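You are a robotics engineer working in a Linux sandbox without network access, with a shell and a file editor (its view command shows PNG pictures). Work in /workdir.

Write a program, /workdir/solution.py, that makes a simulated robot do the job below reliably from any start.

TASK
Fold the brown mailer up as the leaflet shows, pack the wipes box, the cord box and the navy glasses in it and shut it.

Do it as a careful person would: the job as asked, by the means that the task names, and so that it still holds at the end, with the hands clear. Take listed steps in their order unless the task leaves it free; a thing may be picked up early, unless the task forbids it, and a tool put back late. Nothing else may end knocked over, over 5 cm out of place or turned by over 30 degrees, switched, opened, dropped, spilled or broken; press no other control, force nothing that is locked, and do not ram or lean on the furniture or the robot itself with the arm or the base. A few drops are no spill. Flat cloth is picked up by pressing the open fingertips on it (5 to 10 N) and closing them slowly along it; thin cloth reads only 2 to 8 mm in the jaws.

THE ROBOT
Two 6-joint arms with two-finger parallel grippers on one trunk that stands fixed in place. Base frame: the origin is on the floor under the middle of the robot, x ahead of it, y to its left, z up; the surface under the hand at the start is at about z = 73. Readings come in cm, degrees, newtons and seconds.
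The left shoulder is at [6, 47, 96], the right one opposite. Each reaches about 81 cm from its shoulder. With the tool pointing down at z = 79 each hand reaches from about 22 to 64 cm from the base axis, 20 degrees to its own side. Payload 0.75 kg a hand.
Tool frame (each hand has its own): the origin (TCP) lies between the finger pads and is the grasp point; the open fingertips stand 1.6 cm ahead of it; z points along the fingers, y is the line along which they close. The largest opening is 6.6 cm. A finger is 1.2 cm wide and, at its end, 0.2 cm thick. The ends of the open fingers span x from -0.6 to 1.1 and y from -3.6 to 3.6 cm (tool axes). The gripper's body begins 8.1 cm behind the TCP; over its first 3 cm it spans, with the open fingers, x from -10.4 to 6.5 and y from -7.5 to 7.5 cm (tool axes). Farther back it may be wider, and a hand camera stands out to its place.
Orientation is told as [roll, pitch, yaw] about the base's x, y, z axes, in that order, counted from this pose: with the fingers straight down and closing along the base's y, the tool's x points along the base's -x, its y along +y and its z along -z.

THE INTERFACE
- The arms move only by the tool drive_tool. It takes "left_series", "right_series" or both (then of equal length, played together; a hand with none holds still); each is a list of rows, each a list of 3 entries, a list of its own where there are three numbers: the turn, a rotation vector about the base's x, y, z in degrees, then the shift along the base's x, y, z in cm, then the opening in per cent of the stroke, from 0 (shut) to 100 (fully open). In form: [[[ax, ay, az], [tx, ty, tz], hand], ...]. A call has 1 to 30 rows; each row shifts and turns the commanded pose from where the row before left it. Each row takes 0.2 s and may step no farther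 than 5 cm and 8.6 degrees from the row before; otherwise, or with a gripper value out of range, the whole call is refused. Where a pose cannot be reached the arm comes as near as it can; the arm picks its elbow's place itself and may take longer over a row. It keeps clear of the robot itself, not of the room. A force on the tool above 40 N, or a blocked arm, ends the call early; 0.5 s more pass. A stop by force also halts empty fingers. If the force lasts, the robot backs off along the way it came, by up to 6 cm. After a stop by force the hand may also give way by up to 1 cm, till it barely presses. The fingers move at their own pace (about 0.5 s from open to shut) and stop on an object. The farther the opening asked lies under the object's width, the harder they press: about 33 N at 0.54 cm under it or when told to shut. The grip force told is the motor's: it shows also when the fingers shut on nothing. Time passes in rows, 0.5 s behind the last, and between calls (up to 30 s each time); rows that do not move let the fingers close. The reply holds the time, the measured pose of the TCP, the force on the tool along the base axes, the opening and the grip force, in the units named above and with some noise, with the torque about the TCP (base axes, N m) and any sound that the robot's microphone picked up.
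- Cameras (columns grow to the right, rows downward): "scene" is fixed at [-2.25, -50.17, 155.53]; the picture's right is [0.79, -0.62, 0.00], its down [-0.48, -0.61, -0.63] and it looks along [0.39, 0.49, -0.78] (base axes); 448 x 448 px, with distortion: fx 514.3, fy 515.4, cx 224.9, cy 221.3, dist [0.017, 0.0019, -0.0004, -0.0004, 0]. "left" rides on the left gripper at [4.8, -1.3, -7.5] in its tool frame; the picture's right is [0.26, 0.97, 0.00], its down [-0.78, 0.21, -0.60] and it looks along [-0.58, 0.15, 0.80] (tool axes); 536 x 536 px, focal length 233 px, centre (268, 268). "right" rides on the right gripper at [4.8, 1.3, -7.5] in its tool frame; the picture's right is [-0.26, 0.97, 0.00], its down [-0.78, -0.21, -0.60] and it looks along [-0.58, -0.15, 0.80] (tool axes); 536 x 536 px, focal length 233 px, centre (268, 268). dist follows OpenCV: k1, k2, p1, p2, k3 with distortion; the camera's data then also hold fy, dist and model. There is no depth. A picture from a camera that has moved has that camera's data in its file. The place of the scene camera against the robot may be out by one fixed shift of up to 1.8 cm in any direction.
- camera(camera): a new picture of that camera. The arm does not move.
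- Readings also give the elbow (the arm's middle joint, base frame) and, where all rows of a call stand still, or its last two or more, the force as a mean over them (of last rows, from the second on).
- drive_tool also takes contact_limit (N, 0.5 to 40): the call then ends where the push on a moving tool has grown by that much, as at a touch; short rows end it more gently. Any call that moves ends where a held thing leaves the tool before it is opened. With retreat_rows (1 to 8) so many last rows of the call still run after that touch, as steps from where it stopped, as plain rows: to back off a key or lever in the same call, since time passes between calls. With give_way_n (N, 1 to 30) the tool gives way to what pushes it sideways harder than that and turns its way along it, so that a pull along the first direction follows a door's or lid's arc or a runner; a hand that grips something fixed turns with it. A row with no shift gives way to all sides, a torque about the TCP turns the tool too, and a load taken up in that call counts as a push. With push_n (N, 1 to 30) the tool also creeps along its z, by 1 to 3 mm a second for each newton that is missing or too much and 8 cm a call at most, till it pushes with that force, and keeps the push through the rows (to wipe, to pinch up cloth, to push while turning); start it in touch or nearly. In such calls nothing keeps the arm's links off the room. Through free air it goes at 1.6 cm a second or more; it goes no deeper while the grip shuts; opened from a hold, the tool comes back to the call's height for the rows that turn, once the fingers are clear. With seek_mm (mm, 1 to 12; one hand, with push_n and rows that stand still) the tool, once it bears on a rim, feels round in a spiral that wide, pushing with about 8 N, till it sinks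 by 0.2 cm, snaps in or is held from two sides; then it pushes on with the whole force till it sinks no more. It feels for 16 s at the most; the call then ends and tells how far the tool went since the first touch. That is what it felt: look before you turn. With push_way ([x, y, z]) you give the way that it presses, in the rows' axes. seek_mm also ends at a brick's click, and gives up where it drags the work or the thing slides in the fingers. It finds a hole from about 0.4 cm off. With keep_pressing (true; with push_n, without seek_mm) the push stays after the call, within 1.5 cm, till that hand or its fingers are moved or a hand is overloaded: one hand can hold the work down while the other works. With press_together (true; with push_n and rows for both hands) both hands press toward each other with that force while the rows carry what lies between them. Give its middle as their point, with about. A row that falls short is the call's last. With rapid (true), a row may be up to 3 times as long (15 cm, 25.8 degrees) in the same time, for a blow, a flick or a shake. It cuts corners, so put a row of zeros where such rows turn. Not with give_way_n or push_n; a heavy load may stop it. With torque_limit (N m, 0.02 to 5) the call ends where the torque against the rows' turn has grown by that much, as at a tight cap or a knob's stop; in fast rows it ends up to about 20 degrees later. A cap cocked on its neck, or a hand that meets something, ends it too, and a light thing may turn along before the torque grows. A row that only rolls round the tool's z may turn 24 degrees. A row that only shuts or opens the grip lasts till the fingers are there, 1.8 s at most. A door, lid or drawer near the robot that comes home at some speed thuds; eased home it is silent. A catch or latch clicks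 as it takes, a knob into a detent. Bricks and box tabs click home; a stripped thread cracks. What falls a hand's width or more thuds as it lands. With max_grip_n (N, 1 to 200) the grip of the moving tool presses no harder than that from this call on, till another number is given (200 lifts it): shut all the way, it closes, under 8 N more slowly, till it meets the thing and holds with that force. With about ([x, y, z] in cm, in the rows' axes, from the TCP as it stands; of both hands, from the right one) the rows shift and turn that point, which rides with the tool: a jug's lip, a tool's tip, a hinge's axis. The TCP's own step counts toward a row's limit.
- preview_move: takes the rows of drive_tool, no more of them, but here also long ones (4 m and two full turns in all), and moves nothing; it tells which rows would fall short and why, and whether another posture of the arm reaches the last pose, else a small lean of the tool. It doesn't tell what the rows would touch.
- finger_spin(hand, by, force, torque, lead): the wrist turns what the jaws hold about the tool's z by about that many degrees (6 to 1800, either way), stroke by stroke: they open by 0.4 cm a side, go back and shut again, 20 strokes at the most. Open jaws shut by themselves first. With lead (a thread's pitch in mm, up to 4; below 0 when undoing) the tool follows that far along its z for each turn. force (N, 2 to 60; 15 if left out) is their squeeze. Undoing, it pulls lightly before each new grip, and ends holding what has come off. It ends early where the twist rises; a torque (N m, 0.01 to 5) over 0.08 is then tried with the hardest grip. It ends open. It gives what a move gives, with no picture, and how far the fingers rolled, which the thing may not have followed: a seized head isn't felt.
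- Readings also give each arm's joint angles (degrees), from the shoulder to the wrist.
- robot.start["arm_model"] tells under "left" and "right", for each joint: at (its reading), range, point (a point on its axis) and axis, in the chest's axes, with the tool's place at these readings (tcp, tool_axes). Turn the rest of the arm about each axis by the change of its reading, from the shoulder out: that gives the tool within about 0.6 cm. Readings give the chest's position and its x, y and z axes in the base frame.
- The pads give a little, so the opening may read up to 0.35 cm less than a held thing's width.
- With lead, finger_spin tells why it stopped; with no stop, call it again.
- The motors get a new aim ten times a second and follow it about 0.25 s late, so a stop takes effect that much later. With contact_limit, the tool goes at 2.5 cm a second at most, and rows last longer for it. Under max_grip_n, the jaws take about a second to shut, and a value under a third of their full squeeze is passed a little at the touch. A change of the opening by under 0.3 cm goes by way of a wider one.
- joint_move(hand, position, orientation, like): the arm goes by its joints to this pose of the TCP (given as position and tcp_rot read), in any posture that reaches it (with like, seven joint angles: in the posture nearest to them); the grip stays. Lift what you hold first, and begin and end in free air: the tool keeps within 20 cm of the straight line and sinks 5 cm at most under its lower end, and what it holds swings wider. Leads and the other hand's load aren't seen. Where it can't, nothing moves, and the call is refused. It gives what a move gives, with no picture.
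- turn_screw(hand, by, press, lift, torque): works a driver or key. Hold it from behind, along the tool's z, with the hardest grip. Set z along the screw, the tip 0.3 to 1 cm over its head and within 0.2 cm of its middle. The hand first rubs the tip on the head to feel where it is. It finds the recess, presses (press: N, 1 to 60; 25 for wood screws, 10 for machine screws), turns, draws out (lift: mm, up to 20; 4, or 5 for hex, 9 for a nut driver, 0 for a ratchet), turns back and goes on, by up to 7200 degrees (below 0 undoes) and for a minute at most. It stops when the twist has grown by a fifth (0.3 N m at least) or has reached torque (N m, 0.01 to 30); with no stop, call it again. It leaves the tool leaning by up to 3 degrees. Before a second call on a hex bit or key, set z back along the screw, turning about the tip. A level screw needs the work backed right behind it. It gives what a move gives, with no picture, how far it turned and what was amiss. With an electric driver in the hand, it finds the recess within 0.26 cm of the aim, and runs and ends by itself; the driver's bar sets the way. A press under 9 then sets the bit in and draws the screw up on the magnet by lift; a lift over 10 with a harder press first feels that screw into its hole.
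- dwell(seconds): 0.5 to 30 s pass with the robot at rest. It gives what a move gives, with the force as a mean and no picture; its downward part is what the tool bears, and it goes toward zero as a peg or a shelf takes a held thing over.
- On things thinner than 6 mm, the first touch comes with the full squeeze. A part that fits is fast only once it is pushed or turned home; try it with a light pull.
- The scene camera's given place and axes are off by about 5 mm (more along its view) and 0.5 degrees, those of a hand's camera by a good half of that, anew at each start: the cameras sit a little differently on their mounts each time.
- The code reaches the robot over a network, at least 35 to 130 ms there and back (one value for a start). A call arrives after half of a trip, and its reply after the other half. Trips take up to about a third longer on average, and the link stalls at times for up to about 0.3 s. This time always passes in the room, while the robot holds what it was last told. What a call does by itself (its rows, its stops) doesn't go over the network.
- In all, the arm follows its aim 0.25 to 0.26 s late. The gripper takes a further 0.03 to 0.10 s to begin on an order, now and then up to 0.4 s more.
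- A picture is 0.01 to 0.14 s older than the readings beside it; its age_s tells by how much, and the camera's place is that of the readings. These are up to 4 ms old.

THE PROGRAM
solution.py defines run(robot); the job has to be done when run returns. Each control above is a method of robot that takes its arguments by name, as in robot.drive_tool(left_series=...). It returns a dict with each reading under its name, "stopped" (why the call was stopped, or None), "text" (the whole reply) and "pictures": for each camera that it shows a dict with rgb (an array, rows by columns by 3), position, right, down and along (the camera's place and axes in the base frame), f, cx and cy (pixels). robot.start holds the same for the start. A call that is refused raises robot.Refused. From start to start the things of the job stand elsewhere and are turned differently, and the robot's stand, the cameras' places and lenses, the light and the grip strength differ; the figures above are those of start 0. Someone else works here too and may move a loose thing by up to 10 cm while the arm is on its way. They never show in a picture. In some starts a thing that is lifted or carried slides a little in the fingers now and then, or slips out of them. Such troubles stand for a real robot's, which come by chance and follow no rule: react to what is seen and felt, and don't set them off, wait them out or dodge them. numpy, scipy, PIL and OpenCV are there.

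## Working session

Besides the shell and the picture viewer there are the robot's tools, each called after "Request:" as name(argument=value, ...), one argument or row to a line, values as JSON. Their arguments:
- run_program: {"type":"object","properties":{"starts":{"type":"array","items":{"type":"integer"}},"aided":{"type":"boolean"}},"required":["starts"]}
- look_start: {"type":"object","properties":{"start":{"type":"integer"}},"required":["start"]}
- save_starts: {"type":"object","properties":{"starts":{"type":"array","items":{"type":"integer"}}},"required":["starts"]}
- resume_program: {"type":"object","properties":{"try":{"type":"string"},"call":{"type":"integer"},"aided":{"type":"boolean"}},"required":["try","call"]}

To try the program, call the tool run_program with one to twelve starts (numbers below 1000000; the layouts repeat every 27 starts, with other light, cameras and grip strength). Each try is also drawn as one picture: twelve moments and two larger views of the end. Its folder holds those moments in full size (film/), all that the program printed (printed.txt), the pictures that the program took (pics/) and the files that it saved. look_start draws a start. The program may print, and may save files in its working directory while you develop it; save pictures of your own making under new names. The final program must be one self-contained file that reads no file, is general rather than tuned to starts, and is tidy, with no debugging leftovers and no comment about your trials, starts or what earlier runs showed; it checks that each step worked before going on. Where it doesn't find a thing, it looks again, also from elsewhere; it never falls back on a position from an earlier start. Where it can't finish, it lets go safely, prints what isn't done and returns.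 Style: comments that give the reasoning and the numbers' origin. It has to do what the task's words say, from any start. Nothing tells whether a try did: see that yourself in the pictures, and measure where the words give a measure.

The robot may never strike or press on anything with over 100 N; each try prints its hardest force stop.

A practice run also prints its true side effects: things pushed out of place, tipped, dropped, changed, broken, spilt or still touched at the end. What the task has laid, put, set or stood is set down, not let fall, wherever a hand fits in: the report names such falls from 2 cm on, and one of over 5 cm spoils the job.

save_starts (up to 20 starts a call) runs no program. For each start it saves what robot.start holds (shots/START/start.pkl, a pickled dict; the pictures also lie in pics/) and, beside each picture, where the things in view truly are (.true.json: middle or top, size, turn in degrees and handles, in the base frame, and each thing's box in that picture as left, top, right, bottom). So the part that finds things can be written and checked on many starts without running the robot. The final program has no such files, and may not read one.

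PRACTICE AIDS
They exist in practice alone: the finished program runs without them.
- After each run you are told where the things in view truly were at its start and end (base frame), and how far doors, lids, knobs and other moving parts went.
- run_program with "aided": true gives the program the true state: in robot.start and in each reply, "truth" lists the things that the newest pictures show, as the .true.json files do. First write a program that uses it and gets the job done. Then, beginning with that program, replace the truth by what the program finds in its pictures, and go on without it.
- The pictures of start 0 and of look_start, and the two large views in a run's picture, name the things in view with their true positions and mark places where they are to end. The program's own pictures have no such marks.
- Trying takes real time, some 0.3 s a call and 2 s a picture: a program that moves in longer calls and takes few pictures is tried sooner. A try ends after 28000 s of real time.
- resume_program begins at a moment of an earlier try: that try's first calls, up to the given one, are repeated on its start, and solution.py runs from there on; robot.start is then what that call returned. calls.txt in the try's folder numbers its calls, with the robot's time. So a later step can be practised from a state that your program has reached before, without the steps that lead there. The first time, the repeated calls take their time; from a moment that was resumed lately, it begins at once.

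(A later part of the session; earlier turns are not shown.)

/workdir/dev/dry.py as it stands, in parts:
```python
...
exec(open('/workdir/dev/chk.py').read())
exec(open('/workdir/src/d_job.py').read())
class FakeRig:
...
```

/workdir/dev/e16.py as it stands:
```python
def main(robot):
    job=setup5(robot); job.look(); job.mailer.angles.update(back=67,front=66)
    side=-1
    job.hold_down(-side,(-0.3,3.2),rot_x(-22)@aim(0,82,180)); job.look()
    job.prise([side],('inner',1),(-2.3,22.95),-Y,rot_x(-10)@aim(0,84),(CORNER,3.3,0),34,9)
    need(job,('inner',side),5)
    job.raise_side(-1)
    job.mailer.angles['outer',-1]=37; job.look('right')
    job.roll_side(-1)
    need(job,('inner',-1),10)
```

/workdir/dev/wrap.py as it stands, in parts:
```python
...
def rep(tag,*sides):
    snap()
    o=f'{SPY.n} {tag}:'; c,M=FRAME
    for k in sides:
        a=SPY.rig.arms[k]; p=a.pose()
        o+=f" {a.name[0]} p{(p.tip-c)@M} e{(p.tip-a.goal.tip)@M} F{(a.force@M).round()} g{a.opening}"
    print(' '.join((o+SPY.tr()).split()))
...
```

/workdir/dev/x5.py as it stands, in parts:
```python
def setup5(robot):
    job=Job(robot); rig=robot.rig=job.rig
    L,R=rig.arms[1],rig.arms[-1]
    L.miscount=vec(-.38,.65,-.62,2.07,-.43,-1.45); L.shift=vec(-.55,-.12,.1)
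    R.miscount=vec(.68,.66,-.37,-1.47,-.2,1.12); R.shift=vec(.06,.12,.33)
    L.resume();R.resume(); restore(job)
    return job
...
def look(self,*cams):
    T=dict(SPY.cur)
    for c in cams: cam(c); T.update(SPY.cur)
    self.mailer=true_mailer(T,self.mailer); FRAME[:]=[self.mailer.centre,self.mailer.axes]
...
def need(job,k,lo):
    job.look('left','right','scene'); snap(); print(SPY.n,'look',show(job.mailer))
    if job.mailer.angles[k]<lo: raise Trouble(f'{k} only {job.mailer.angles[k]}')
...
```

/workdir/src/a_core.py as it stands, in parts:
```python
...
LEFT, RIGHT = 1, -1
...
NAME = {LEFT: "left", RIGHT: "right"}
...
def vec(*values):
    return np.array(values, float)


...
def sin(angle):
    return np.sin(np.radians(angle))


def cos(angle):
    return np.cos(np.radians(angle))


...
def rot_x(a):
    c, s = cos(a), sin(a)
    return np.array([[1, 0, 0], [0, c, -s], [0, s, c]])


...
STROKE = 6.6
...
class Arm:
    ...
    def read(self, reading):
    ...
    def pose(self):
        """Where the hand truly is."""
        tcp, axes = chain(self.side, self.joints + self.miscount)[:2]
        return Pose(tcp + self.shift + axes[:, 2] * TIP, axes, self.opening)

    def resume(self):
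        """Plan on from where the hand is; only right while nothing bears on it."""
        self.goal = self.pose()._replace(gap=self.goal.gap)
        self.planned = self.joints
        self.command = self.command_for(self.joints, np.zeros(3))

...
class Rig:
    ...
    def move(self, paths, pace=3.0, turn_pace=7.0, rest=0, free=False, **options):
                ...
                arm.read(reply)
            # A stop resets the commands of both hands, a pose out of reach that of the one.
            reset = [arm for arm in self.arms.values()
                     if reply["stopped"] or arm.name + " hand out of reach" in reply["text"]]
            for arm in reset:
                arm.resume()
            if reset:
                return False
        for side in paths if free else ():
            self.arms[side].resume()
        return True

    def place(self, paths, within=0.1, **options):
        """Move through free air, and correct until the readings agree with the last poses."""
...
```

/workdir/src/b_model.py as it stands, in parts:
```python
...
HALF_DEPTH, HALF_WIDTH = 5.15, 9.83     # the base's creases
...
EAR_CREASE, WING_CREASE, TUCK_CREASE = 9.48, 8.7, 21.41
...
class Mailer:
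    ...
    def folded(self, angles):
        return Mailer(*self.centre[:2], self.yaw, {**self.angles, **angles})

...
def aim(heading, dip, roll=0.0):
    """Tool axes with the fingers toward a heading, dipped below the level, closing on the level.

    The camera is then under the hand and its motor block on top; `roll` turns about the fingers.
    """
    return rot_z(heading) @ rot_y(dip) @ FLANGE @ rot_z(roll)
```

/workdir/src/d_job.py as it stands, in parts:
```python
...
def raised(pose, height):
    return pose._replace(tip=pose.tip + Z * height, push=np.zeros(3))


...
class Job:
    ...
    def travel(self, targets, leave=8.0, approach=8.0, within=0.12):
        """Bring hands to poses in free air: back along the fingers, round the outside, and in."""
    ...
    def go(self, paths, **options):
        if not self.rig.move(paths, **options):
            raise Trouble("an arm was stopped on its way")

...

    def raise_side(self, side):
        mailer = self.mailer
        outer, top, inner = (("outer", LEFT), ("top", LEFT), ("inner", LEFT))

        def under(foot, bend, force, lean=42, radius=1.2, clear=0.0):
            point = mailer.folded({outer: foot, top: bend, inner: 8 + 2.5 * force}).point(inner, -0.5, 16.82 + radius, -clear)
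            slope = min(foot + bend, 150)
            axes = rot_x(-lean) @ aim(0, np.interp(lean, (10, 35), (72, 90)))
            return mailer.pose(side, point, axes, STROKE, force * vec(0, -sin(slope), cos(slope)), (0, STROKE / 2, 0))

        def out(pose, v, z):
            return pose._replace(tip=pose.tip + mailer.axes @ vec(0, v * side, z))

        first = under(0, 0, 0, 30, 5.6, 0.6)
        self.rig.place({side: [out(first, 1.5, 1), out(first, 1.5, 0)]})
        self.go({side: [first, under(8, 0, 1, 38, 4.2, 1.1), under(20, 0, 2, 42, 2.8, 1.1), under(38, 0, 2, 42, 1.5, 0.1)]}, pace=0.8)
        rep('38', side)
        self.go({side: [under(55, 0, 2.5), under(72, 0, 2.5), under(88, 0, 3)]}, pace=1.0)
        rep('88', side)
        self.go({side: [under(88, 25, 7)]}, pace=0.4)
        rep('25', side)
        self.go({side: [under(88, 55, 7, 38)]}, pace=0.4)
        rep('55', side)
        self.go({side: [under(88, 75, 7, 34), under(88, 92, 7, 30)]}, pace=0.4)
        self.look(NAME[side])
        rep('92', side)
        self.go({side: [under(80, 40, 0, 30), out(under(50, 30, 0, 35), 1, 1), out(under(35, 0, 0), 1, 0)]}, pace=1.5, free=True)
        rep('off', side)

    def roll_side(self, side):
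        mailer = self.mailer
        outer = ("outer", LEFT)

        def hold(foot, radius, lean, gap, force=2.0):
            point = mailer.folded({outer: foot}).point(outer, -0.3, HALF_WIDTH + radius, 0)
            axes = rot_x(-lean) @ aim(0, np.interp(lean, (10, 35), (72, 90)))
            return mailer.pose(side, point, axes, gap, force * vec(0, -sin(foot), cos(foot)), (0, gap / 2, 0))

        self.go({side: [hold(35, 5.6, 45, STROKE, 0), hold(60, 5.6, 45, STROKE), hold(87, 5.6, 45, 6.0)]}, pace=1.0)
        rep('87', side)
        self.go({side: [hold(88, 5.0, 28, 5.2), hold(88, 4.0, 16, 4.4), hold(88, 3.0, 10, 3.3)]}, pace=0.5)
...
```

Request:
resume_program(
  try="022_start5",
  call=124,
  aided=true,
)

```text
start 5: the program ran to its end; ended at 289 s after 12 calls; force stops 0; side effects: order box is still touched; picture: runs/029_start5/film.png
truly, at the start (base frame, cm): brown mailer middle [33.8, 1.3, 73.1], turned -87.0 degrees; wipes box middle [56.7, -19.9, 73.8], turned 136.0 degrees; brown mailer inside top [34.2, 1.4, 73.3], turned -87.0 degrees; cord box middle [57.9, 21.3, 73.8], turned 0.0 degrees; navy glasses middle [33.9, -26.8, 74.3], turned -11.0 degrees; brown mailer left outer wall middle [33.1, 14.3, 73.1], turned to -0.0 degrees (shut 90.0, open 0.0); brown mailer left back ear middle [41.3, 13.5, 73.1], turned to 0.0 degrees (shut 90.0, open 0.0); brown mailer left wall top middle [32.9, 17.8, 73.1], turned to -0.0 degrees (shut 90.0, open 0.0); brown mailer back wall middle [42.1, 1.8, 73.1], turned to -0.0 degrees (shut 90.0, open 0.0); brown mailer left front ear middle [25.0, 12.6, 73.1], turned to -0.0 degrees (shut 90.0, open 0.0); brown mailer front wall middle [25.5, 0.9, 73.1], turned to -0.0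 degrees (shut 90.0, open 0.0); navy glasses right temple middle [33.5, -25.9, 73.8], turned to 87.6 degrees (shut 88.0, open 0.0); brown mailer left inner wall middle [32.7, 21.2, 73.1], turned to -0.0 degrees (shut 90.0, open 0.0); navy glasses left temple middle [34.5, -26.0, 73.2], turned to 85.0 degrees (shut 85.0, open 0.0); brown mailer left lid wing middle [49.6, 13.2, 73.1], turned to 0.0 degrees (shut 90.0, open 0.0); orange sunglasses middle [39.6, -44.9, 73.9], turned -87.0 degrees
truly, at the end (base frame, cm): brown mailer middle [34.7, 0.1, 73.1], turned -95.0 degrees; wipes box middle [56.7, -19.9, 73.8], turned 136.0 degrees; brown mailer inside top [35.1, 0.0, 73.3], turned -95.0 degrees; cord box middle [57.9, 21.3, 73.8], turned 0.0 degrees; navy glasses middle [34.4, -25.7, 74.8], turned 1.0 degrees; brown mailer right inner wall middle [33.1, -19.7, 73.2], turned to 0.9 degrees (shut 90.0, open 0.0); brown mailer right wall top middle [33.4, -16.4, 73.2], turned to -1.4 degrees (shut 90.0, open 0.0); brown mailer back wall middle [41.1, -0.5, 76.1], turned to 66.9 degrees (shut 90.0, open 0.0); brown mailer front wall middle [28.4, 0.6, 76.0], turned to 66.6 degrees (shut 90.0, open 0.0); navy glasses right temple middle [33.9, -25.8, 73.8], turned to 87.6 degrees (shut 88.0, open 0.0); brown mailer left back ear middle [40.1, 10.3, 76.7], turned to 60.3 degrees (shut 90.0, open 0.0); brown mailer left front ear middle [31.2, 10.9, 76.7], turned to 63.3 degrees (shut 90.0, open 0.0); navy glasses left temple middle [34.9, -26.3, 73.5], turned to 85.0 degrees (shut 85.0, open 0.0); brown mailer left outer wall middle [35.8, 13.0, 73.2], turned to 0.7 degrees (shut 90.0, open 0.0); brown mailer right outer wall middle [33.7, -12.9, 73.2], turned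 to 0.3 degrees (shut 90.0, open 0.0); brown mailer right front ear middle [29.7, -9.1, 76.8], turned to 88.1 degrees (shut 90.0, open 0.0)
truly, parts that move: brown mailer left outer wall turns from 90 (shut) to 0 (open) degrees: -0 at the start, -0 to 0.7 on the way, 0.7 at the end; brown mailer left back ear turns from 90 (shut) to 0 (open) degrees: 0 at the start, 0 to 60.3 on the way, 60.3 at the end; brown mailer left wall top turns from 90 (shut) to 0 (open) degrees: -0 at the start, -0 to 0.2 on the way, 0.2 at the end; brown mailer back wall turns from 90 (shut) to 0 (open) degrees: -0 at the start, -0 to 67 on the way, 66.9 at the end; brown mailer left front ear turns from 90 (shut) to 0 (open) degrees: -0 at the start, -0 to 63.3 on the way, 63.3 at the end; brown mailer front wall turns from 90 (shut) to 0 (open) degrees: -0 at the start, -0 to 66.6 on the way, 66.6 at the end; navy glasses right temple turns from 88 (shut) to 0 (open) degrees: 87.6 at the start, 87.6 to 87.6 on the way, 87.6 at the end; brown mailer left inner wall turns from 90 (shut) to 0 (open) degrees: -0 at the start, -0 to -0 on the way, -0 at the end
131 touch: r p[ -1.87 -20.63 0.8 ] e[-0.11 -0.22 0.07] F[-2. -4. 17.] g6.6 | M[34.7, 0.0, 73.1] -5 t0 bw=67 fw=67 lbe=60 lfe=63 rfe=88
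132 up: r p[ -1.74 -18.6 3.16] e[ 0.01 0.01 -0.09] F[ -1. -10. 4.] g6.6 | M[34.7, 0.1, 73.1] -5 t0 bw=67 fw=67 lbe=60 lfe=63 rfe=88 riw=16 rwt=14
133 off: | M[34.7, 0.1, 73.1] -5 t0 bw=67 fw=67 lbe=60 lfe=63 rfe=88 rwt=-1
136 look M[34.74  0.08] -5.0 front=67 back=67 lid=17 beL=60 feL=63 wL=-7 beR=76 feR=88
136 ABORT ('inner', -1) only 0.9: l p[0.3 3.21 0.14] e[ 0.07 0.06 -0.23] F[-2. 2. 21.] g0.0 r p[ -1.77 -20.45 4.27] e[0. 0. 0.] F[ 1. 1. -2.] g6.6 | M[34.7, 0.1, 73.1] -5 t0 bw=67 fw=67 lbe=60 lfe=63 rfe=88 rwt=-1
```

```bash
cd /workdir && sed -i 's/(CORNER,3.3,0),34,9)/(CORNER,3.3,0),52,8)/; s/need(job,(.inner.,side),5)/need(job,("inner",side),-5)/' dev/e16.py && ./mk e16 22 124
```

```text
(no output)
```

Request:
resume_program(
  try="022_start5",
  call=124,
  aided=true,
)

```text
start 5: the program ran to its end; ended at 320 s after 28 calls; force stops 0; side effects: order box is still touched; order box right side is still touched; order box right inner is still touched; picture: runs/030_start5/film.png
truly, at the start (base frame, cm): brown mailer middle [33.8, 1.3, 73.1], turned -87.0 degrees; wipes box middle [56.7, -19.9, 73.8], turned 136.0 degrees; brown mailer inside top [34.2, 1.4, 73.3], turned -87.0 degrees; cord box middle [57.9, 21.3, 73.8], turned 0.0 degrees; navy glasses middle [33.9, -26.8, 74.3], turned -11.0 degrees; brown mailer left outer wall middle [33.1, 14.3, 73.1], turned to -0.0 degrees (shut 90.0, open 0.0); brown mailer left back ear middle [41.3, 13.5, 73.1], turned to 0.0 degrees (shut 90.0, open 0.0); brown mailer left wall top middle [32.9, 17.8, 73.1], turned to -0.0 degrees (shut 90.0, open 0.0); brown mailer back wall middle [42.1, 1.8, 73.1], turned to -0.0 degrees (shut 90.0, open 0.0); brown mailer left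 front ear middle [25.0, 12.6, 73.1], turned to -0.0 degrees (shut 90.0, open 0.0); brown mailer front wall middle [25.5, 0.9, 73.1], turned to -0.0 degrees (shut 90.0, open 0.0); navy glasses right temple middle [33.5, -25.9, 73.8], turned to 87.6 degrees (shut 88.0, open 0.0); brown mailer left inner wall middle [32.7, 21.2, 73.1], turned to -0.0 degrees (shut 90.0, open 0.0); navy glasses left temple middle [34.5, -26.0, 73.2], turned to 85.0 degrees (shut 85.0, open 0.0); brown mailer left lid wing middle [49.6, 13.2, 73.1], turned to 0.0 degrees (shut 90.0, open 0.0); orange sunglasses middle [39.6, -44.9, 73.9], turned -87.0 degrees
truly, at the end (base frame, cm): brown mailer middle [34.8, 0.1, 73.1], turned -95.0 degrees; wipes box middle [56.7, -19.9, 73.8], turned 136.0 degrees; brown mailer inside top [35.2, 0.0, 73.3], turned -95.0 degrees; cord box middle [57.9, 21.3, 73.8], turned 0.0 degrees; navy glasses middle [34.5, -28.0, 74.3], turned 0.0 degrees; brown mailer right wall top middle [34.1, -7.9, 79.5], turned to -3.7 degrees (shut 90.0, open 0.0); brown mailer right inner wall middle [34.1, -7.6, 82.9], turned to -9.4 degrees (shut 90.0, open 0.0); brown mailer right outer wall middle [34.0, -8.8, 76.2], turned to 106.5 degrees (shut 90.0, open 0.0); brown mailer right front ear middle [28.8, -7.3, 76.5], turned to 136.1 degrees (shut 90.0, open 0.0); brown mailer right back ear middle [39.5, -8.5, 76.6], turned to 128.0 degrees (shut 90.0, open 0.0); brown mailer back wall middle [41.7, -0.5, 75.7], turned to 54.3 degrees (shut 90.0, open 0.0); brown mailer front wall middle [28.0, 0.6, 75.8], turned to 59.4 degrees (shut 90.0, open 0.0); brown mailer left front ear middle [30.7, 11.0, 76.8], turned to 63.3 degrees (shut 90.0, open 0.0); brown mailer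 left back ear middle [40.9, 10.2, 76.7], turned to 60.4 degrees (shut 90.0, open 0.0); brown mailer left outer wall middle [35.9, 13.0, 73.2], turned to 0.7 degrees (shut 90.0, open 0.0); brown mailer right lid wing middle [44.2, -11.8, 83.0], turned to -0.0 degrees (shut 90.0, open 0.0)
truly, parts that move: brown mailer left outer wall turns from 90 (shut) to 0 (open) degrees: -0 at the start, -0 to 0.7 on the way, 0.7 at the end; brown mailer left back ear turns from 90 (shut) to 0 (open) degrees: 0 at the start, 0 to 60.4 on the way, 60.4 at the end; brown mailer left wall top turns from 90 (shut) to 0 (open) degrees: -0 at the start, -0 to 0.2 on the way, 0.2 at the end; brown mailer back wall turns from 90 (shut) to 0 (open) degrees: -0 at the start, -0 to 67 on the way, 54.3 at the end; brown mailer left front ear turns from 90 (shut) to 0 (open) degrees: -0 at the start, -0 to 63.3 on the way, 63.3 at the end; brown mailer front wall turns from 90 (shut) to 0 (open) degrees: -0 at the start, -0 to 66.6 on the way, 59.4 at the end; navy glasses right temple turns from 88 (shut) to 0 (open) degrees: 87.6 at the start, 87.6 to 87.7 on the way, 87.7 at the end; brown mailer left inner wall turns from 90 (shut) to 0 (open) degrees: -0 at the start, -0 to -0 on the way, -0 at the end
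132 touch: r p[ -1.72 -20.22 0.84] e[0.03 0.19 0.11] F[ 0. -2. 12.] g6.6 | M[34.7, 0.0, 73.1] -5 t0 bw=67 fw=67 lbe=60 lfe=63 rfe=88
133 up: r p[ -1.69 -17.43 4.1 ] e[ 0.07 -0.07 -0.06] F[-1. -9. 6.] g6.6 | M[34.7, 0.1, 73.1] -5 t0 bw=67 fw=67 lbe=60 lfe=63 rbe=76 rfe=88 riw=38 rwt=12
134 off: | M[34.7, 0.1, 73.1] -5 t0 bw=67 fw=67 lbe=60 lfe=63 rbe=76 rfe=88 riw=14
137 look M[34.74  0.08] -5.0 front=67 back=67 lid=17 beL=60 feL=63 wL=-7 beR=76 feR=88 iR=14
141 38: r p[ -1.15 -15.45 5.9 ] e[-0.65 -1.43 -1.77] F[-1. -3. -2.] g6.6 | M[34.8, 0.1, 73.1] -5 t0 bw=67 fw=67 lbe=60 lfe=63 rbe=76 rfe=88 riw=26 row=16 rwt=8
142 88: r p[-1.22 -8.53 9.19] e[-0.72 -1.04 -1.36] F[-2. -4. 4.] g6.58 | M[34.8, 0.1, 73.1] -5 t0 bw=64 fw=67 lbe=60 lfe=63 rbe=84 rfe=88 riw=17 row=80 rwt=2
143 25: r p[-1.22 -7.12 9.3 ] e[-0.72 -0.6 -0.9 ] F[-1. -2. 9.] g6.5 | M[34.8, 0.1, 73.1] -5 t0 bw=64 fw=67 lbe=60 lfe=63 rbe=95 rfe=95 riw=17 row=92 rwt=1
144 55: r p[-1.33 -6.4 7.89] e[-0.83 -0.66 -1.38] F[ 1. -1. -0.] g6.6 | M[34.8, 0.1, 73.1] -5 t0 bw=64 fw=66 lbe=60 lfe=63 rbe=113 rfe=118 riw=16 row=99 rwt=1
146 92: r p[-1.59 -6.99 5.29] e[-1.07 -1.64 -2.42] F[-1. -4. 2.] g6.6 | M[34.8, 0.1, 73.1] -5 t0 bw=63 fw=66 lbe=60 lfe=63 rbe=91 rfe=91 riw=16 row=91
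147 off: r p[ -1.32 -16.63 5.08] e[0. 0. 0.] F[-0. -0. 0.] g6.6 | M[34.8, 0.1, 73.1] -5 t0 bw=63 fw=66 lbe=60 lfe=63 rbe=76 rfe=88 riw=15 row=47
149 87: r p[-0.28 -7.83 8.06] e[0.02 0.32 0.21] F[-1. -2. 1.] g6.05 | M[34.8, 0.1, 73.1] -5 t0 bw=62 fw=66 lbe=60 lfe=63 rbe=90 rfe=90 riw=12 row=90 rwt=-1
151 140: r p[ 0.45 -7.7 4.76] e[0.75 0.76 1.33] F[-0. -5. 15.] g3.45 | M[34.8, 0.1, 73.1] -5 t0 bw=62 fw=66 lbe=60 lfe=63 rbe=107 rfe=112 riw=12 row=98 rwt=-4
  # 152 ['stopped in row 5 (right hand): the held thing left the tool; the commanded pose is now the measured one']
152 ABORT an arm was stopped on its way: l p[0.3 3.17 0.17] e[0. 0. 0.] F[ 0. -1. 21.] g0.0 r p[ 0.64 -7.6 5.03] e[0. 0. 0.] F[ 0. -2. 17.] g2.05 | M[34.8, 0.1, 73.1] -5 t0 bw=54 fw=59 lbe=60 lfe=63 rbe=128 rfe=136 riw=-10 row=107 rwt=-4
```

```bash
cd /workdir && python3 - <<'E'
s=open('src/a_core.py').read()
s=s.replace('''        for side in paths if free else ():
            self.arms[side].resume()
        return True
''','''        if free:
            if not all(self.arms[side].is_free() for side in paths):
                return False
            for side in paths:
                self.arms[side].resume()
        return True
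''')
s=s.replace('''    def resume(self):''','''    def is_free(self):
        """In free air a hand comes within 0.6 cm of its goal and reads under 5 N."""
        return np.linalg.norm(self.pose().tip - self.goal.tip) < 0.9 and np.linalg.norm(self.force) < 7

    def resume(self):''')
open('src/a_core.py','w').write(s)
E
sed -i 's/side=-1/side=1/; s/job.raise_side(-1)/job.raise_side(side)/; s/job.roll_side(-1)/job.roll_side(side)/; s/.outer.,-1/"outer",side/; s/(.inner.,-1)/("inner",side)/' dev/e16.py; cat dev/e16.py; ./mk e16 22 124
```

```text
def main(robot):
    job=setup5(robot); job.look(); job.mailer.angles.update(back=67,front=66)
    side=1
    job.hold_down(-side,(-0.3,3.2),rot_x(-22)@aim(0,82,180)); job.look()
    job.prise([side],('inner',1),(-2.3,22.95),-Y,rot_x(-10)@aim(0,84),(CORNER,3.3,0),52,8)
    need(job,("inner",side),-5)
    job.raise_side(side)
    job.mailer.angles["outer",side]=37; job.look('right')
    job.roll_side(side)
    need(job,("inner",side),10)
```

Request:
resume_program(
  try="022_start5",
  call=124,
  aided=true,
)

```text
start 5: the program ran to its end; ended at 316 s after 28 calls; force stops 0; side effects: order box is still touched; order box left side is still touched; order box left inner is still touched; picture: runs/031_start5/film.png
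truly, at the start (base frame, cm): brown mailer middle [33.8, 1.3, 73.1], turned -87.0 degrees; wipes box middle [56.7, -19.9, 73.8], turned 136.0 degrees; brown mailer inside top [34.2, 1.4, 73.3], turned -87.0 degrees; cord box middle [57.9, 21.3, 73.8], turned 0.0 degrees; navy glasses middle [33.9, -26.8, 74.3], turned -11.0 degrees; brown mailer left outer wall middle [33.1, 14.3, 73.1], turned to -0.0 degrees (shut 90.0, open 0.0); brown mailer left back ear middle [41.3, 13.5, 73.1], turned to 0.0 degrees (shut 90.0, open 0.0); brown mailer left wall top middle [32.9, 17.8, 73.1], turned to -0.0 degrees (shut 90.0, open 0.0); brown mailer back wall middle [42.1, 1.8, 73.1], turned to -0.0 degrees (shut 90.0, open 0.0); brown mailer left front ear middle [25.0, 12.6, 73.1], turned to -0.0 degrees (shut 90.0, open 0.0); brown mailer front wall middle [25.5, 0.9, 73.1], turned to -0.0 degrees (shut 90.0, open 0.0); navy glasses right temple middle [33.5, -25.9, 73.8], turned to 87.6 degrees (shut 88.0, open 0.0); brown mailer left inner wall middle [32.7, 21.2, 73.1], turned to -0.0 degrees (shut 90.0, open 0.0); navy glasses left temple middle [34.5, -26.0, 73.2], turned to 85.0 degrees (shut 85.0, open 0.0); brown mailer left lid wing middle [49.6, 13.2, 73.1], turned to 0.0 degrees (shut 90.0, open 0.0); orange sunglasses middle [39.6, -44.9, 73.9], turned -87.0 degrees
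truly, at the end (base frame, cm): brown mailer middle [34.8, 0.0, 73.1], turned -95.0 degrees; wipes box middle [56.7, -19.9, 73.8], turned 136.0 degrees; brown mailer inside top [35.2, 0.0, 73.3], turned -95.0 degrees; cord box middle [57.9, 21.3, 73.8], turned 0.0 degrees; navy glasses middle [33.9, -26.8, 74.3], turned -11.0 degrees; brown mailer left wall top middle [35.4, 8.3, 79.6], turned to -10.9 degrees (shut 90.0, open 0.0); brown mailer left outer wall middle [35.5, 9.1, 76.2], turned to 103.7 degrees (shut 90.0, open 0.0); brown mailer left inner wall middle [35.4, 7.9, 83.0], turned to 4.9 degrees (shut 90.0, open 0.0); brown mailer left back ear middle [40.6, 7.9, 76.7], turned to 122.0 degrees (shut 90.0, open 0.0); brown mailer left front ear middle [30.4, 8.4, 76.6], turned to 130.9 degrees (shut 90.0, open 0.0); brown mailer right front ear middle [29.5, -9.1, 76.9], turned to 88.0 degrees (shut 90.0, open 0.0); brown mailer front wall middle [28.2, 0.6, 75.9], turned to 62.5 degrees (shut 90.0, open 0.0); brown mailer back wall middle [41.6, -0.5, 75.8], turned to 56.8 degrees (shut 90.0, open 0.0); brown mailer right back ear middle [38.9, -10.4, 76.9], turned to 75.6 degrees (shut 90.0, open 0.0); brown mailer right outer wall middle [33.7, -12.9, 73.2], turned to 0.4 degrees (shut 90.0, open 0.0); brown mailer left lid wing middle [45.9, 10.2, 83.1], turned to -7.2 degrees (shut 90.0, open 0.0)
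truly, parts that move: brown mailer left outer wall turns from 90 (shut) to 0 (open) degrees: -0 at the start, -0 to 103.7 on the way, 103.7 at the end; brown mailer left back ear turns from 90 (shut) to 0 (open) degrees: 0 at the start, 0 to 122.2 on the way, 122 at the end; brown mailer left wall top turns from 90 (shut) to 0 (open) degrees: -0 at the start, -11 to 63.6 on the way, -10.9 at the end; brown mailer back wall turns from 90 (shut) to 0 (open) degrees: -0 at the start, -0 to 67 on the way, 56.8 at the end; brown mailer left front ear turns from 90 (shut) to 0 (open) degrees: -0 at the start, -0 to 131.2 on the way, 130.9 at the end; brown mailer front wall turns from 90 (shut) to 0 (open) degrees: -0 at the start, -0 to 66.7 on the way, 62.5 at the end; navy glasses right temple turns from 88 (shut) to 0 (open) degrees: 87.6 at the start, 87.6 to 87.6 on the way, 87.6 at the end; brown mailer left inner wall turns from 90 (shut) to 0 (open) degrees: -0 at the start, -0 to 32.8 on the way, 4.9 at the end
132 touch: l p[-1.6 20.5 0.58] e[ 0.15 0.09 -0.15] F[-0. 2. 7.] g6.6 | M[34.7, 0.0, 73.1] -5 t0 bw=67 fw=67 lbe=60 lfe=63 rbe=76 rfe=88
133 up: l p[-1.78 17.51 3.9 ] e[-0.03 -0.06 -0.1 ] F[-3. 8. 4.] g6.6 | M[34.7, 0.0, 73.1] -5 t0 bw=67 fw=67 lbe=60 lfe=63 liw=32 lwt=18 rbe=76 rfe=88
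134 off: | M[34.7, 0.0, 73.1] -5 t0 bw=67 fw=67 lbe=60 lfe=63 liw=10 lwt=3 rbe=76 rfe=88
137 look M[34.74  0.  ] -4.6 front=67 back=67 lid=17 beL=60 feL=63 tL=3 iL=10 wL=-7 beR=76 feR=88
141 38: l p[-0.19 13.99 7.96] e[ 0.31 -0.04 0.29] F[ 0. 2. -3.] g6.6 | M[34.8, 0.0, 73.1] -5 t0 bw=67 fw=67 lbe=60 lfe=63 liw=21 llw=-7 low=34 lwt=11 rbe=76 rfe=88
142 88: l p[-0.39 7.23 10.83] e[ 0.11 -0.26 0.29] F[-1. 2. 0.] g6.6 | M[34.8, 0.0, 73.1] -5 t0 bw=62 fw=67 lbe=87 lfe=88 liw=17 llw=-7 low=86 lwt=9 rbe=76 rfe=88
143 25: l p[-0.67 5.88 10.5 ] e[-0.17 -0.64 0.31] F[-1. 2. 2.] g6.6 | M[34.8, 0.0, 73.1] -5 t0 bw=62 fw=67 lbe=101 lfe=103 liw=18 llw=-7 low=95 lwt=10 rbe=76 rfe=88
144 55: l p[-0.72 5.02 9.69] e[-0.22 -0.72 0.42] F[-1. 3. 7.] g6.53 | M[34.8, 0.0, 73.1] -5 t0 bw=62 fw=66 lbe=110 lfe=116 liw=25 llw=-7 low=100 lwt=18 rbe=76 rfe=88
146 92: l p[-0.79 4.45 8.27] e[-0.27 -0.88 0.56] F[-3. 2. 9.] g6.53 | M[34.8, 0.0, 73.1] -5 t0 bw=61 fw=66 lbe=106 lfe=108 liw=33 low=97 lwt=64 l=17 rbe=76 rfe=88
147 off: l p[-0.45 14.99 7.15] e[0. 0. 0.] F[-0. -0. 1.] g6.6 | M[34.8, 0.0, 73.1] -5 t0 bw=61 fw=66 lbe=76 lfe=82 liw=14 llw=-7 low=46 lwt=29 rbe=76 rfe=88
149 87: l p[-0.3 8.18 7.92] e[-0. 0.03 0.06] F[-2. 3. 1.] g5.9 | M[34.8, 0.0, 73.1] -5 t0 bw=61 fw=66 lbe=88 lfe=88 liw=5 llw=-7 low=87 lwt=8 rbe=76 rfe=88
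151 140: l p[0.45 8.07 4.65] e[ 0.75 -0.39 1.23] F[-3. 6. 13.] g3.42 | M[34.8, 0.0, 73.1] -5 t0 bw=60 fw=66 lbe=93 lfe=94 liw=9 llw=-7 low=92 lwt=6 rbe=76 rfe=88
  # 152 ['stopped in row 5 (left hand): the held thing left the tool; the commanded pose is now the measured one']
152 ABORT an arm was stopped on its way: l p[0.56 7.7 4.88] e[0. 0. 0.] F[ 0. 2. 17.] g2.3 r p[ 0.22 -3.23 0.36] e[0. 0. 0.] F[-2. -1. 25.] g0.0 | M[34.8, 0.0, 73.1] -5 t0 bw=57 fw=62 lbe=122 lfe=131 liw=5 llw=-7 low=104 lwt=-11 rbe=76 rfe=88
```

```bash
cd /workdir && python3 - <<'E'
import re
s=open('src/d_job.py').read()
i=s.index("    def raise_side")
s=s[:i]+'''    def raise_side(self, side):
        mailer = self.mailer
        outer, top, inner = (("outer", LEFT), ("top", LEFT), ("inner", LEFT))

        def under(foot, force, radius, clear=0.0, lean=42):
            point = mailer.folded({outer: foot, inner: 8 + 6 * force}).point(inner, -0.5, 16.82 + radius, -clear)
            return mailer.pose(side, point, rot_x(-lean) @ aim(0, 90), STROKE,
                               force * vec(0, -sin(foot), cos(foot)), (0, STROKE / 2, 0))

        def out(pose, v, z):
            return pose._replace(tip=pose.tip + mailer.axes @ vec(0, v * side, z))

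        first = under(0, 0, 5.6, 0.6, 30)
        self.rig.place({side: [out(first, 1.5, 1), out(first, 1.5, 0)]})
        self.go({side: [first, under(8, 1, 4.2, 1.1, 38), under(20, 2, 2.8, 1.1), under(38, 2, 1.5, 0.1),
                        under(55, 2, 1.2), under(72, 2, 1.2), under(90, 2, 1.2)]}, pace=1.0)
        rep('90', side)
        self.go({side: [under(65, 0, 1.2), under(35, 0, 2.5), out(under(35, 0, 2.5), 8, 0)]}, pace=2.0, free=True)
        rep('off', side)

    def roll_side(self, side):
        mailer = self.mailer
        outer, top, inner = (("outer", LEFT), ("top", LEFT), ("inner", LEFT))

        def wipe(angles, radius, lean, gap, force, clear=0.0):
            point = mailer.folded(dict(zip((outer, top, inner), angles))).point(inner, -0.3, 16.82 + radius, -clear)
            axes = rot_x(-lean) @ aim(0, np.interp(lean, (10, 35), (72, 90)))
            way = sum(angles) - 30
            return mailer.pose(side, point, axes, gap, force * vec(0, -max(sin(way), 0), cos(way)), (0, -gap / 2, 0))

        foot = mailer.angles["outer", side]
        self.travel({side: wipe((foot, 0, 14), 5.0, 42, 3, 0, 2.5)}, leave=0, approach=0, within=0.3)
        self.go({side: [wipe((foot + 10, 0, 14), 2.5, 42, 3, 1, 0.8), wipe((70, 5, 14), 1.2, 42, 3, 2),
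                        wipe((90, 10, 16), 1.0, 42, 3, 3)]}, pace=1.0)
        rep('90', side)
        self.go({side: [wipe((93, 45, 22), 1.6, 36, 3.6, 5)]}, pace=0.4)
        rep('45', side)
        self.go({side: [wipe((91, 80, 28), 2.3, 22, 3.6, 5)]}, pace=0.4)
        self.look(NAME[side])
        rep('80', side)
        self.go({side: [wipe((90, 85, 48), 3.0, 14, 3.4, 4)]}, pace=0.4)
        rep('48', side)
        self.go({side: [wipe((90, 88, 68), 3.6, 7, 2.5, 3)]}, pace=0.4)
        rep('68', side)
        end = mailer.pose(side, (-0.3, EAR_CREASE, 2.4), aim(0, 72), 1.1)
        self.go({side: [end]}, pace=0.2, rest=3)
        rep('gap 1', side)
        self.go({side: [end._replace(gap=0.75)]}, rest=3)
        self.look(NAME[side], NAME[-side])
        rep('shut', side)
        self.go({side: [end._replace(gap=3)]}, rest=3)
        rep('open', side)
        self.go({side: [raised(end._replace(gap=3), 6)]}, free=True)
        rep('off')
'''
open('src/d_job.py','w').write(s)
E
cat > dev/e16.py <<'E'
def main(robot):
    job=setup5(robot); job.look(); side=1
    job.raise_side(side)
    job.mailer.angles["outer",side]=40; job.look('left')
    job.roll_side(side)
    need(job,("inner",side),10)
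E
./mk e16 31 137
```

```text
(no output)
```

Request:
resume_program(
  try="031_start5",
  call=137,
  aided=true,
)

```text
start 5: the program ran to its end; ended at 320 s after 19 calls; force stops 0; side effects: order box is still touched; order box left inner is still touched; picture: runs/032_start5/film.png
truly, at the start (base frame, cm): brown mailer middle [33.8, 1.3, 73.1], turned -87.0 degrees; wipes box middle [56.7, -19.9, 73.8], turned 136.0 degrees; brown mailer inside top [34.2, 1.4, 73.3], turned -87.0 degrees; cord box middle [57.9, 21.3, 73.8], turned 0.0 degrees; navy glasses middle [33.9, -26.8, 74.3], turned -11.0 degrees; brown mailer left outer wall middle [33.1, 14.3, 73.1], turned to -0.0 degrees (shut 90.0, open 0.0); brown mailer left back ear middle [41.3, 13.5, 73.1], turned to 0.0 degrees (shut 90.0, open 0.0); brown mailer left wall top middle [32.9, 17.8, 73.1], turned to -0.0 degrees (shut 90.0, open 0.0); brown mailer back wall middle [42.1, 1.8, 73.1], turned to -0.0 degrees (shut 90.0, open 0.0); brown mailer left front ear middle [25.0, 12.6, 73.1], turned to -0.0 degrees (shut 90.0, open 0.0); brown mailer front wall middle [25.5, 0.9, 73.1], turned to -0.0 degrees (shut 90.0, open 0.0); navy glasses right temple middle [33.5, -25.9, 73.8], turned to 87.6 degrees (shut 88.0, open 0.0); brown mailer left inner wall middle [32.7, 21.2, 73.1], turned to -0.0 degrees (shut 90.0, open 0.0); navy glasses left temple middle [34.5, -26.0, 73.2], turned to 85.0 degrees (shut 85.0, open 0.0); brown mailer left lid wing middle [49.6, 13.2, 73.1], turned to 0.0 degrees (shut 90.0, open 0.0); orange sunglasses middle [39.6, -44.9, 73.9], turned -87.0 degrees
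truly, at the end (base frame, cm): brown mailer middle [34.8, 0.0, 73.1], turned -95.0 degrees; wipes box middle [56.7, -19.9, 73.8], turned 136.0 degrees; brown mailer inside top [35.2, 0.0, 73.3], turned -95.0 degrees; cord box middle [57.9, 21.3, 73.8], turned 0.0 degrees; brown mailer left inner wall middle [35.5, 8.9, 79.9], turned to 66.9 degrees (shut 90.0, open 0.0); brown mailer left wall top middle [35.8, 12.0, 79.3], turned to 40.6 degrees (shut 90.0, open 0.0); brown mailer left outer wall middle [35.7, 11.0, 76.1], turned to 68.2 degrees (shut 90.0, open 0.0); brown mailer left front ear middle [31.0, 10.2, 76.9], turned to 81.9 degrees (shut 90.0, open 0.0); brown mailer right front ear middle [29.4, -9.1, 76.9], turned to 88.0 degrees (shut 90.0, open 0.0); brown mailer front wall middle [28.2, 0.6, 75.9], turned to 61.6 degrees (shut 90.0, open 0.0); brown mailer left back ear middle [40.6, 9.6, 76.9], turned to 76.5 degrees (shut 90.0, open 0.0); brown mailer back wall middle [41.7, -0.5, 75.8], turned to 55.9 degrees (shut 90.0, open 0.0); brown mailer right back ear middle [39.0, -10.4, 76.9], turned to 75.6 degrees (shut 90.0, open 0.0); brown mailer right outer wall middle [33.7, -12.9, 73.2], turned to 0.4 degrees (shut 90.0, open 0.0); brown mailer left lid wing middle [46.1, 10.1, 83.0], turned to -7.2 degrees (shut 90.0, open 0.0); brown mailer lid middle [45.0, -0.8, 83.1], turned to 16.4 degrees (shut 90.0, open 0.0)
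truly, parts that move: brown mailer left outer wall turns from 90 (shut) to 0 (open) degrees: -0 at the start, -0 to 102.8 on the way, 68.2 at the end; brown mailer left back ear turns from 90 (shut) to 0 (open) degrees: 0 at the start, 0 to 115.9 on the way, 76.5 at the end; brown mailer left wall top turns from 90 (shut) to 0 (open) degrees: -0 at the start, -0 to 64.7 on the way, 40.6 at the end; brown mailer back wall turns from 90 (shut) to 0 (open) degrees: -0 at the start, -0 to 67 on the way, 55.9 at the end; brown mailer left front ear turns from 90 (shut) to 0 (open) degrees: -0 at the start, -0 to 123.8 on the way, 81.9 at the end; brown mailer front wall turns from 90 (shut) to 0 (open) degrees: -0 at the start, -0 to 66.6 on the way, 61.6 at the end; navy glasses right temple turns from 88 (shut) to 0 (open) degrees: 87.6 at the start, 87.6 to 87.6 on the way, 87.6 at the end; brown mailer left inner wall turns from 90 (shut) to 0 (open) degrees: -0 at the start, -0 to 94 on the way, 66.9 at the end
141 90: l p[-0.51 6.86 10.65] e[-0.01 -0.17 0.14] F[-1. 2. 1.] g6.6 | M[34.8, 0.0, 73.1] -5 t0 bw=62 fw=67 lbe=89 lfe=89 liw=17 llw=-7 low=89 lwt=9 rbe=76 rfe=88
142 off: l p[-0.56 22.89 8.13] e[0. 0. 0.] F[ 2. 0. -2.] g6.6 | M[34.8, 0.0, 73.1] -5 t0 bw=62 fw=67 lfe=82 liw=13 low=41 lwt=5 l=17 rbe=76 rfe=88
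145 90: l p[-0.38 10.31 7.22] e[-0.08 -0.21 0.13] F[-1. 2. 0.] g3.0 | M[34.8, 0.0, 73.1] -5 t0 bw=62 fw=67 lbe=93 lfe=94 liw=14 llw=-7 low=92 lwt=8 rbe=76 rfe=88
146 45: l p[-0.37 8.63 6.67] e[-0.07 -0.36 0.14] F[-1. 3. 4.] g3.6 | M[34.8, 0.0, 73.1] -5 t0 bw=61 fw=66 lbe=114 lfe=122 liw=27 llw=-7 low=101 lwt=18 rbe=76 rfe=88
148 80: l p[-0.42 8.27 5.61] e[-0.07 -0.2 0.34] F[2. 0. 6.] g3.6 | M[34.8, 0.0, 73.1] -5 t0 bw=59 fw=65 lbe=112 lfe=117 liw=31 llw=-7 low=100 lwt=65 rbe=76 rfe=88
149 48: l p[-0.15 7.42 5.36] e[ 0.2 -1.07 1.2 ] F[-2. 2. 15.] g3.52 | M[34.8, 0.0, 73.1] -5 t0 bw=60 fw=64 lbe=115 lfe=124 liw=44 llw=-7 low=102 lwt=58 rbe=76 rfe=88
150 68: l p[-0.12 7.27 5.57] e[ 0.23 -1.5 2.49] F[-11. 10. 29.] g2.9 | M[34.8, 0.0, 73.1] -5 t0 bw=59 fw=64 lbe=116 lfe=122 liw=65 llw=-7 low=103 lwt=43 rbe=76 rfe=88
151 gap 1: l p[-0.1 7.31 5.72] e[ 0.25 -2.17 3.32] F[-12. 10. 32.] g2.58 | M[34.8, 0.0, 73.1] -5 t0 bw=58 fw=63 lbe=114 lfe=118 liw=83 llw=-7 low=102 lwt=29 rbe=76 rfe=88
154 shut: l p[-0.1 7.38 5.72] e[ 0.27 -2.12 3.32] F[-12. 10. 33.] g2.5 | M[34.8, 0.0, 73.1] -5 t0 bw=58 fw=62 lbe=112 lfe=116 liw=89 llw=-7 low=102 lwt=25 rbe=76 rfe=88
155 open: l p[-0.05 7.24 5.23] e[ 0.32 -2.25 2.83] F[-6. 4. 26.] g3.25 | M[34.8, 0.0, 73.1] -5 t0 bw=56 fw=62 lbe=110 lfe=114 liw=94 llw=-7 low=101 lwt=22 rbe=76 rfe=88
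  # 156 ['stopped in row 3 (left hand): the held thing left the tool; the commanded pose is now the measured one']
156 ABORT an arm was stopped on its way: l p[-0.35 8.87 7.37] e[0. 0. 0.] F[-2. 1. 1.] g3.05 r p[ 0.23 -3.22 0.37] e[0. 0. 0.] F[-1. -1. 5.] g0.0 | M[34.8, 0.0, 73.1] -5 t0 bw=56 fw=62 lbe=77 lfe=82 liw=67 llw=-7 low=68 lwt=41 rbe=76 rfe=88
```

```bash
cd /workdir && python3 - <<'E'
import re
s=open('src/d_job.py').read()
i=s.index("    def raise_side")
s=s[:i]+'''    def raise_side(self, side):
        mailer = self.mailer
        outer, top, inner = (("outer", LEFT), ("top", LEFT), ("inner", LEFT))

        def under(angles, push, radius=1.3, clear=0.0, lean=42):
            point = mailer.folded(dict(zip((outer, top, inner), angles))).point(inner, -0.5, 16.82 + radius, -clear)
            return mailer.pose(side, point, rot_x(-lean) @ aim(0, 90), STROKE, (0, *push), (0, STROKE / 2, 0))

        def out(pose, v, z):
            return pose._replace(tip=pose.tip + mailer.axes @ vec(0, v * side, z))

        first = under((0, 0, 8), (0, 0), 5.6, 0.6, 30)
        self.rig.place({side: [out(first, 1.5, 1), out(first, 1.5, 0)]})
        self.go({side: [first, under((8, 0, 14), (0, 1), 4.2, 1.1, 38), under((20, 0, 20), (-0.5, 2), 2.8, 1.1),
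                        under((38, 5, 15), (-1, 1.5), 1.5, 0.1), under((62, 8, 15), (-1.5, 1)), under((88, 10, 16), (-2, 0))]}, pace=1.0)
        self.go({side: [under((93, 35, 22), (-3, -4)), under((92, 65, 28), (-1, -8), lean=34)]}, pace=0.4)
        rep('65', side)
        self.go({side: [under((90, 92, 34), (0, -8), lean=26)]}, pace=0.4)
        rep('92', side)
        last = under((40, 30, 14), (0, 0), clear=0.6)
        self.go({side: [under((85, 45, 16), (0, 0), lean=34), under((62, 35, 14), (0, 0)), last, out(last, 6, 1)]}, pace=2.0, free=True)
        rep('off', side)

    def roll_side(self, side):
        mailer = self.mailer
        outer, top, inner = (("outer", LEFT), ("top", LEFT), ("inner", LEFT))

        def press(foot, bend, lean, gap=None, force=2.0, clear=0.0):
            share = min(bend * 0.7, 80)
            point = mailer.folded({outer: foot, top: share, inner: bend - share}).point(inner, -0.3, 16.82 + 3.8, -clear)
            gap = gap or (HALF_WIDTH + 0.3 - point[1]) / cos(lean)
            axes = rot_x(-lean) @ aim(0, np.interp(lean, (10, 35), (72, 90)))
            return mailer.pose(side, point, axes, gap, force * vec(0, -max(0, sin(foot + bend)), cos(foot + bend)), (0, -gap / 2, 0))

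        foot, bend = mailer.angles["outer", side], mailer.angles["inner", side] + mailer.angles["top", side]
        self.travel({side: press(foot, bend, 42, 5, 0, 1.5)}, leave=0, approach=0, within=0.3)
        self.go({side: [press(foot + 10, bend, 42, 5), press(70, bend + 5, 42, 5), press(85, bend + 15, 42, 5.5),
                        press(88, 95, 28)]}, pace=1.0)
        rep('95', side)
        self.go({side: [press(88, 120, 18), press(88, 140, 11)]}, pace=0.5)
        self.look(NAME[side])
        rep('140', side)
        end = mailer.pose(side, (-0.3, EAR_CREASE, 2.4), aim(0, 72), 1.1)
        self.go({side: [mailer.pose(side, (-0.3, 9.0, 2.8), rot_x(-5) @ aim(0, 72), 2.0)]}, pace=0.3, rest=2)
        rep('gap 2', side)
        self.go({side: [end]}, pace=0.3, rest=3)
        rep('gap 1', side)
        self.go({side: [end._replace(gap=0.7)]}, rest=3)
        self.look(NAME[side], NAME[-side])
        rep('shut', side)
        self.go({side: [end._replace(gap=3)]}, rest=3)
        rep('open', side)
        self.go({side: [raised(end._replace(gap=3), 6)]}, free=True)
        rep('off')
'''
open('src/d_job.py','w').write(s)
E
./mk e16 31 137
```

```text
(no output)
```

Request:
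resume_program(
  try="031_start5",
  call=137,
  aided=true,
)

```text
start 5: the program ran to its end; ended at 316 s after 13 calls; force stops 0; side effects: order box is still touched; order box left side is still touched; order box left inner is still touched; picture: runs/033_start5/film.png
truly, at the start (base frame, cm): brown mailer middle [33.8, 1.3, 73.1], turned -87.0 degrees; wipes box middle [56.7, -19.9, 73.8], turned 136.0 degrees; brown mailer inside top [34.2, 1.4, 73.3], turned -87.0 degrees; cord box middle [57.9, 21.3, 73.8], turned 0.0 degrees; navy glasses middle [33.9, -26.8, 74.3], turned -11.0 degrees; brown mailer left outer wall middle [33.1, 14.3, 73.1], turned to -0.0 degrees (shut 90.0, open 0.0); brown mailer left back ear middle [41.3, 13.5, 73.1], turned to 0.0 degrees (shut 90.0, open 0.0); brown mailer left wall top middle [32.9, 17.8, 73.1], turned to -0.0 degrees (shut 90.0, open 0.0); brown mailer back wall middle [42.1, 1.8, 73.1], turned to -0.0 degrees (shut 90.0, open 0.0); brown mailer left front ear middle [25.0, 12.6, 73.1], turned to -0.0 degrees (shut 90.0, open 0.0); brown mailer front wall middle [25.5, 0.9, 73.1], turned to -0.0 degrees (shut 90.0, open 0.0); navy glasses right temple middle [33.5, -25.9, 73.8], turned to 87.6 degrees (shut 88.0, open 0.0); brown mailer left inner wall middle [32.7, 21.2, 73.1], turned to -0.0 degrees (shut 90.0, open 0.0); navy glasses left temple middle [34.5, -26.0, 73.2], turned to 85.0 degrees (shut 85.0, open 0.0); brown mailer left lid wing middle [49.6, 13.2, 73.1], turned to 0.0 degrees (shut 90.0, open 0.0); orange sunglasses middle [39.6, -44.9, 73.9], turned -87.0 degrees
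truly, at the end (base frame, cm): brown mailer middle [34.8, 0.1, 73.1], turned -95.0 degrees; wipes box middle [56.7, -19.9, 73.8], turned 136.0 degrees; brown mailer inside top [35.2, 0.0, 73.3], turned -95.0 degrees; cord box middle [57.9, 21.3, 73.8], turned 0.0 degrees; navy glasses middle [33.9, -26.8, 74.3], turned -11.0 degrees; brown mailer left inner wall middle [35.5, 8.4, 76.8], turned to 96.8 degrees (shut 90.0, open 0.0); brown mailer left outer wall middle [35.6, 9.9, 76.3], turned to 88.8 degrees (shut 90.0, open 0.0); brown mailer left wall top middle [35.6, 9.7, 79.6], turned to 66.5 degrees (shut 90.0, open 0.0); brown mailer left front ear middle [31.2, 9.9, 76.8], turned to 88.9 degrees (shut 90.0, open 0.0); brown mailer left back ear middle [40.2, 9.2, 76.9], turned to 89.0 degrees (shut 90.0, open 0.0); brown mailer right front ear middle [29.7, -9.1, 76.8], turned to 88.0 degrees (shut 90.0, open 0.0); brown mailer front wall middle [28.4, 0.6, 76.0], turned to 65.6 degrees (shut 90.0, open 0.0); brown mailer back wall middle [41.4, -0.5, 75.9], turned to 60.8 degrees (shut 90.0, open 0.0); brown mailer right back ear middle [38.6, -10.3, 76.8], turned to 75.6 degrees (shut 90.0, open 0.0); brown mailer right outer wall middle [33.7, -12.9, 73.2], turned to 0.4 degrees (shut 90.0, open 0.0); brown mailer left lid wing middle [45.2, 10.2, 83.5], turned to -7.2 degrees (shut 90.0, open 0.0)
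truly, parts that move: brown mailer left outer wall turns from 90 (shut) to 0 (open) degrees: -0 at the start, -0 to 96.3 on the way, 88.8 at the end; brown mailer left back ear turns from 90 (shut) to 0 (open) degrees: 0 at the start, 0 to 103.9 on the way, 89 at the end; brown mailer left wall top turns from 90 (shut) to 0 (open) degrees: -0 at the start, -0 to 71.6 on the way, 66.5 at the end; brown mailer back wall turns from 90 (shut) to 0 (open) degrees: -0 at the start, -0 to 66.9 on the way, 60.8 at the end; brown mailer left front ear turns from 90 (shut) to 0 (open) degrees: -0 at the start, -0 to 106.4 on the way, 88.9 at the end; brown mailer front wall turns from 90 (shut) to 0 (open) degrees: -0 at the start, -0 to 66.6 on the way, 65.6 at the end; navy glasses right temple turns from 88 (shut) to 0 (open) degrees: 87.6 at the start, 87.6 to 87.6 on the way, 87.6 at the end; brown mailer left inner wall turns from 90 (shut) to 0 (open) degrees: -0 at the start, -0 to 96.8 on the way, 96.8 at the end
142 65: l p[-0.56 4.68 8.61] e[-0.06 -0.24 0.02] F[-1. 0. 8.] g6.5 | M[34.8, 0.0, 73.1] -5 t0 bw=61 fw=66 lbe=104 lfe=106 liw=26 low=96 lwt=61 l=17 rbe=76 rfe=88
143 92: l p[-0.56 4.51 7.76] e[-0.06 -0.52 0.54] F[-2. 1. 12.] g6.47 | M[34.8, 0.0, 73.1] -5 t0 bw=61 fw=66 lbe=104 lfe=106 liw=43 low=96 lwt=67 l=17 rbe=76 rfe=88
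144 off: l p[-0.54 19.26 9.33] e[0. 0. 0.] F[ 2. -2. -2.] g6.6 | M[34.8, 0.0, 73.1] -5 t0 bw=61 fw=66 lbe=76 lfe=82 liw=16 low=41 lwt=29 l=17 rbe=76 rfe=88
147 95: l p[-0.35 7.8 5.37] e[-0.05 -0.07 -0.12] F[-2. 1. 2.] g5.1 | M[34.8, 0.0, 73.1] -5 t0 bw=61 fw=66 lbe=88 lfe=89 liw=32 llw=-7 low=88 lwt=64 rbe=76 rfe=88
149 140: l p[-0.2 8.37 3.54] e[ 0.1 -0.01 0.02] F[-1. 1. 3.] g3.77 | M[34.8, 0.1, 73.1] -5 t0 bw=61 fw=66 lbe=88 lfe=88 liw=68 llw=-7 low=87 lwt=72 rbe=76 rfe=88
  # 150 ['stopped in row 6 (left hand): the held thing left the tool; the commanded pose is now the measured one']
150 ABORT an arm was stopped on its way: l p[-0.19 8.9 3.02] e[0. 0. 0.] F[-3. 4. 6.] g2.05 r p[ 0.22 -3.26 0.37] e[0. 0. 0.] F[-1. -2. 24.] g0.0 | M[34.8, 0.1, 73.1] -5 t0 bw=61 fw=66 lbe=89 lfe=89 liw=97 llw=-7 low=89 lwt=66 rbe=76 rfe=88
```

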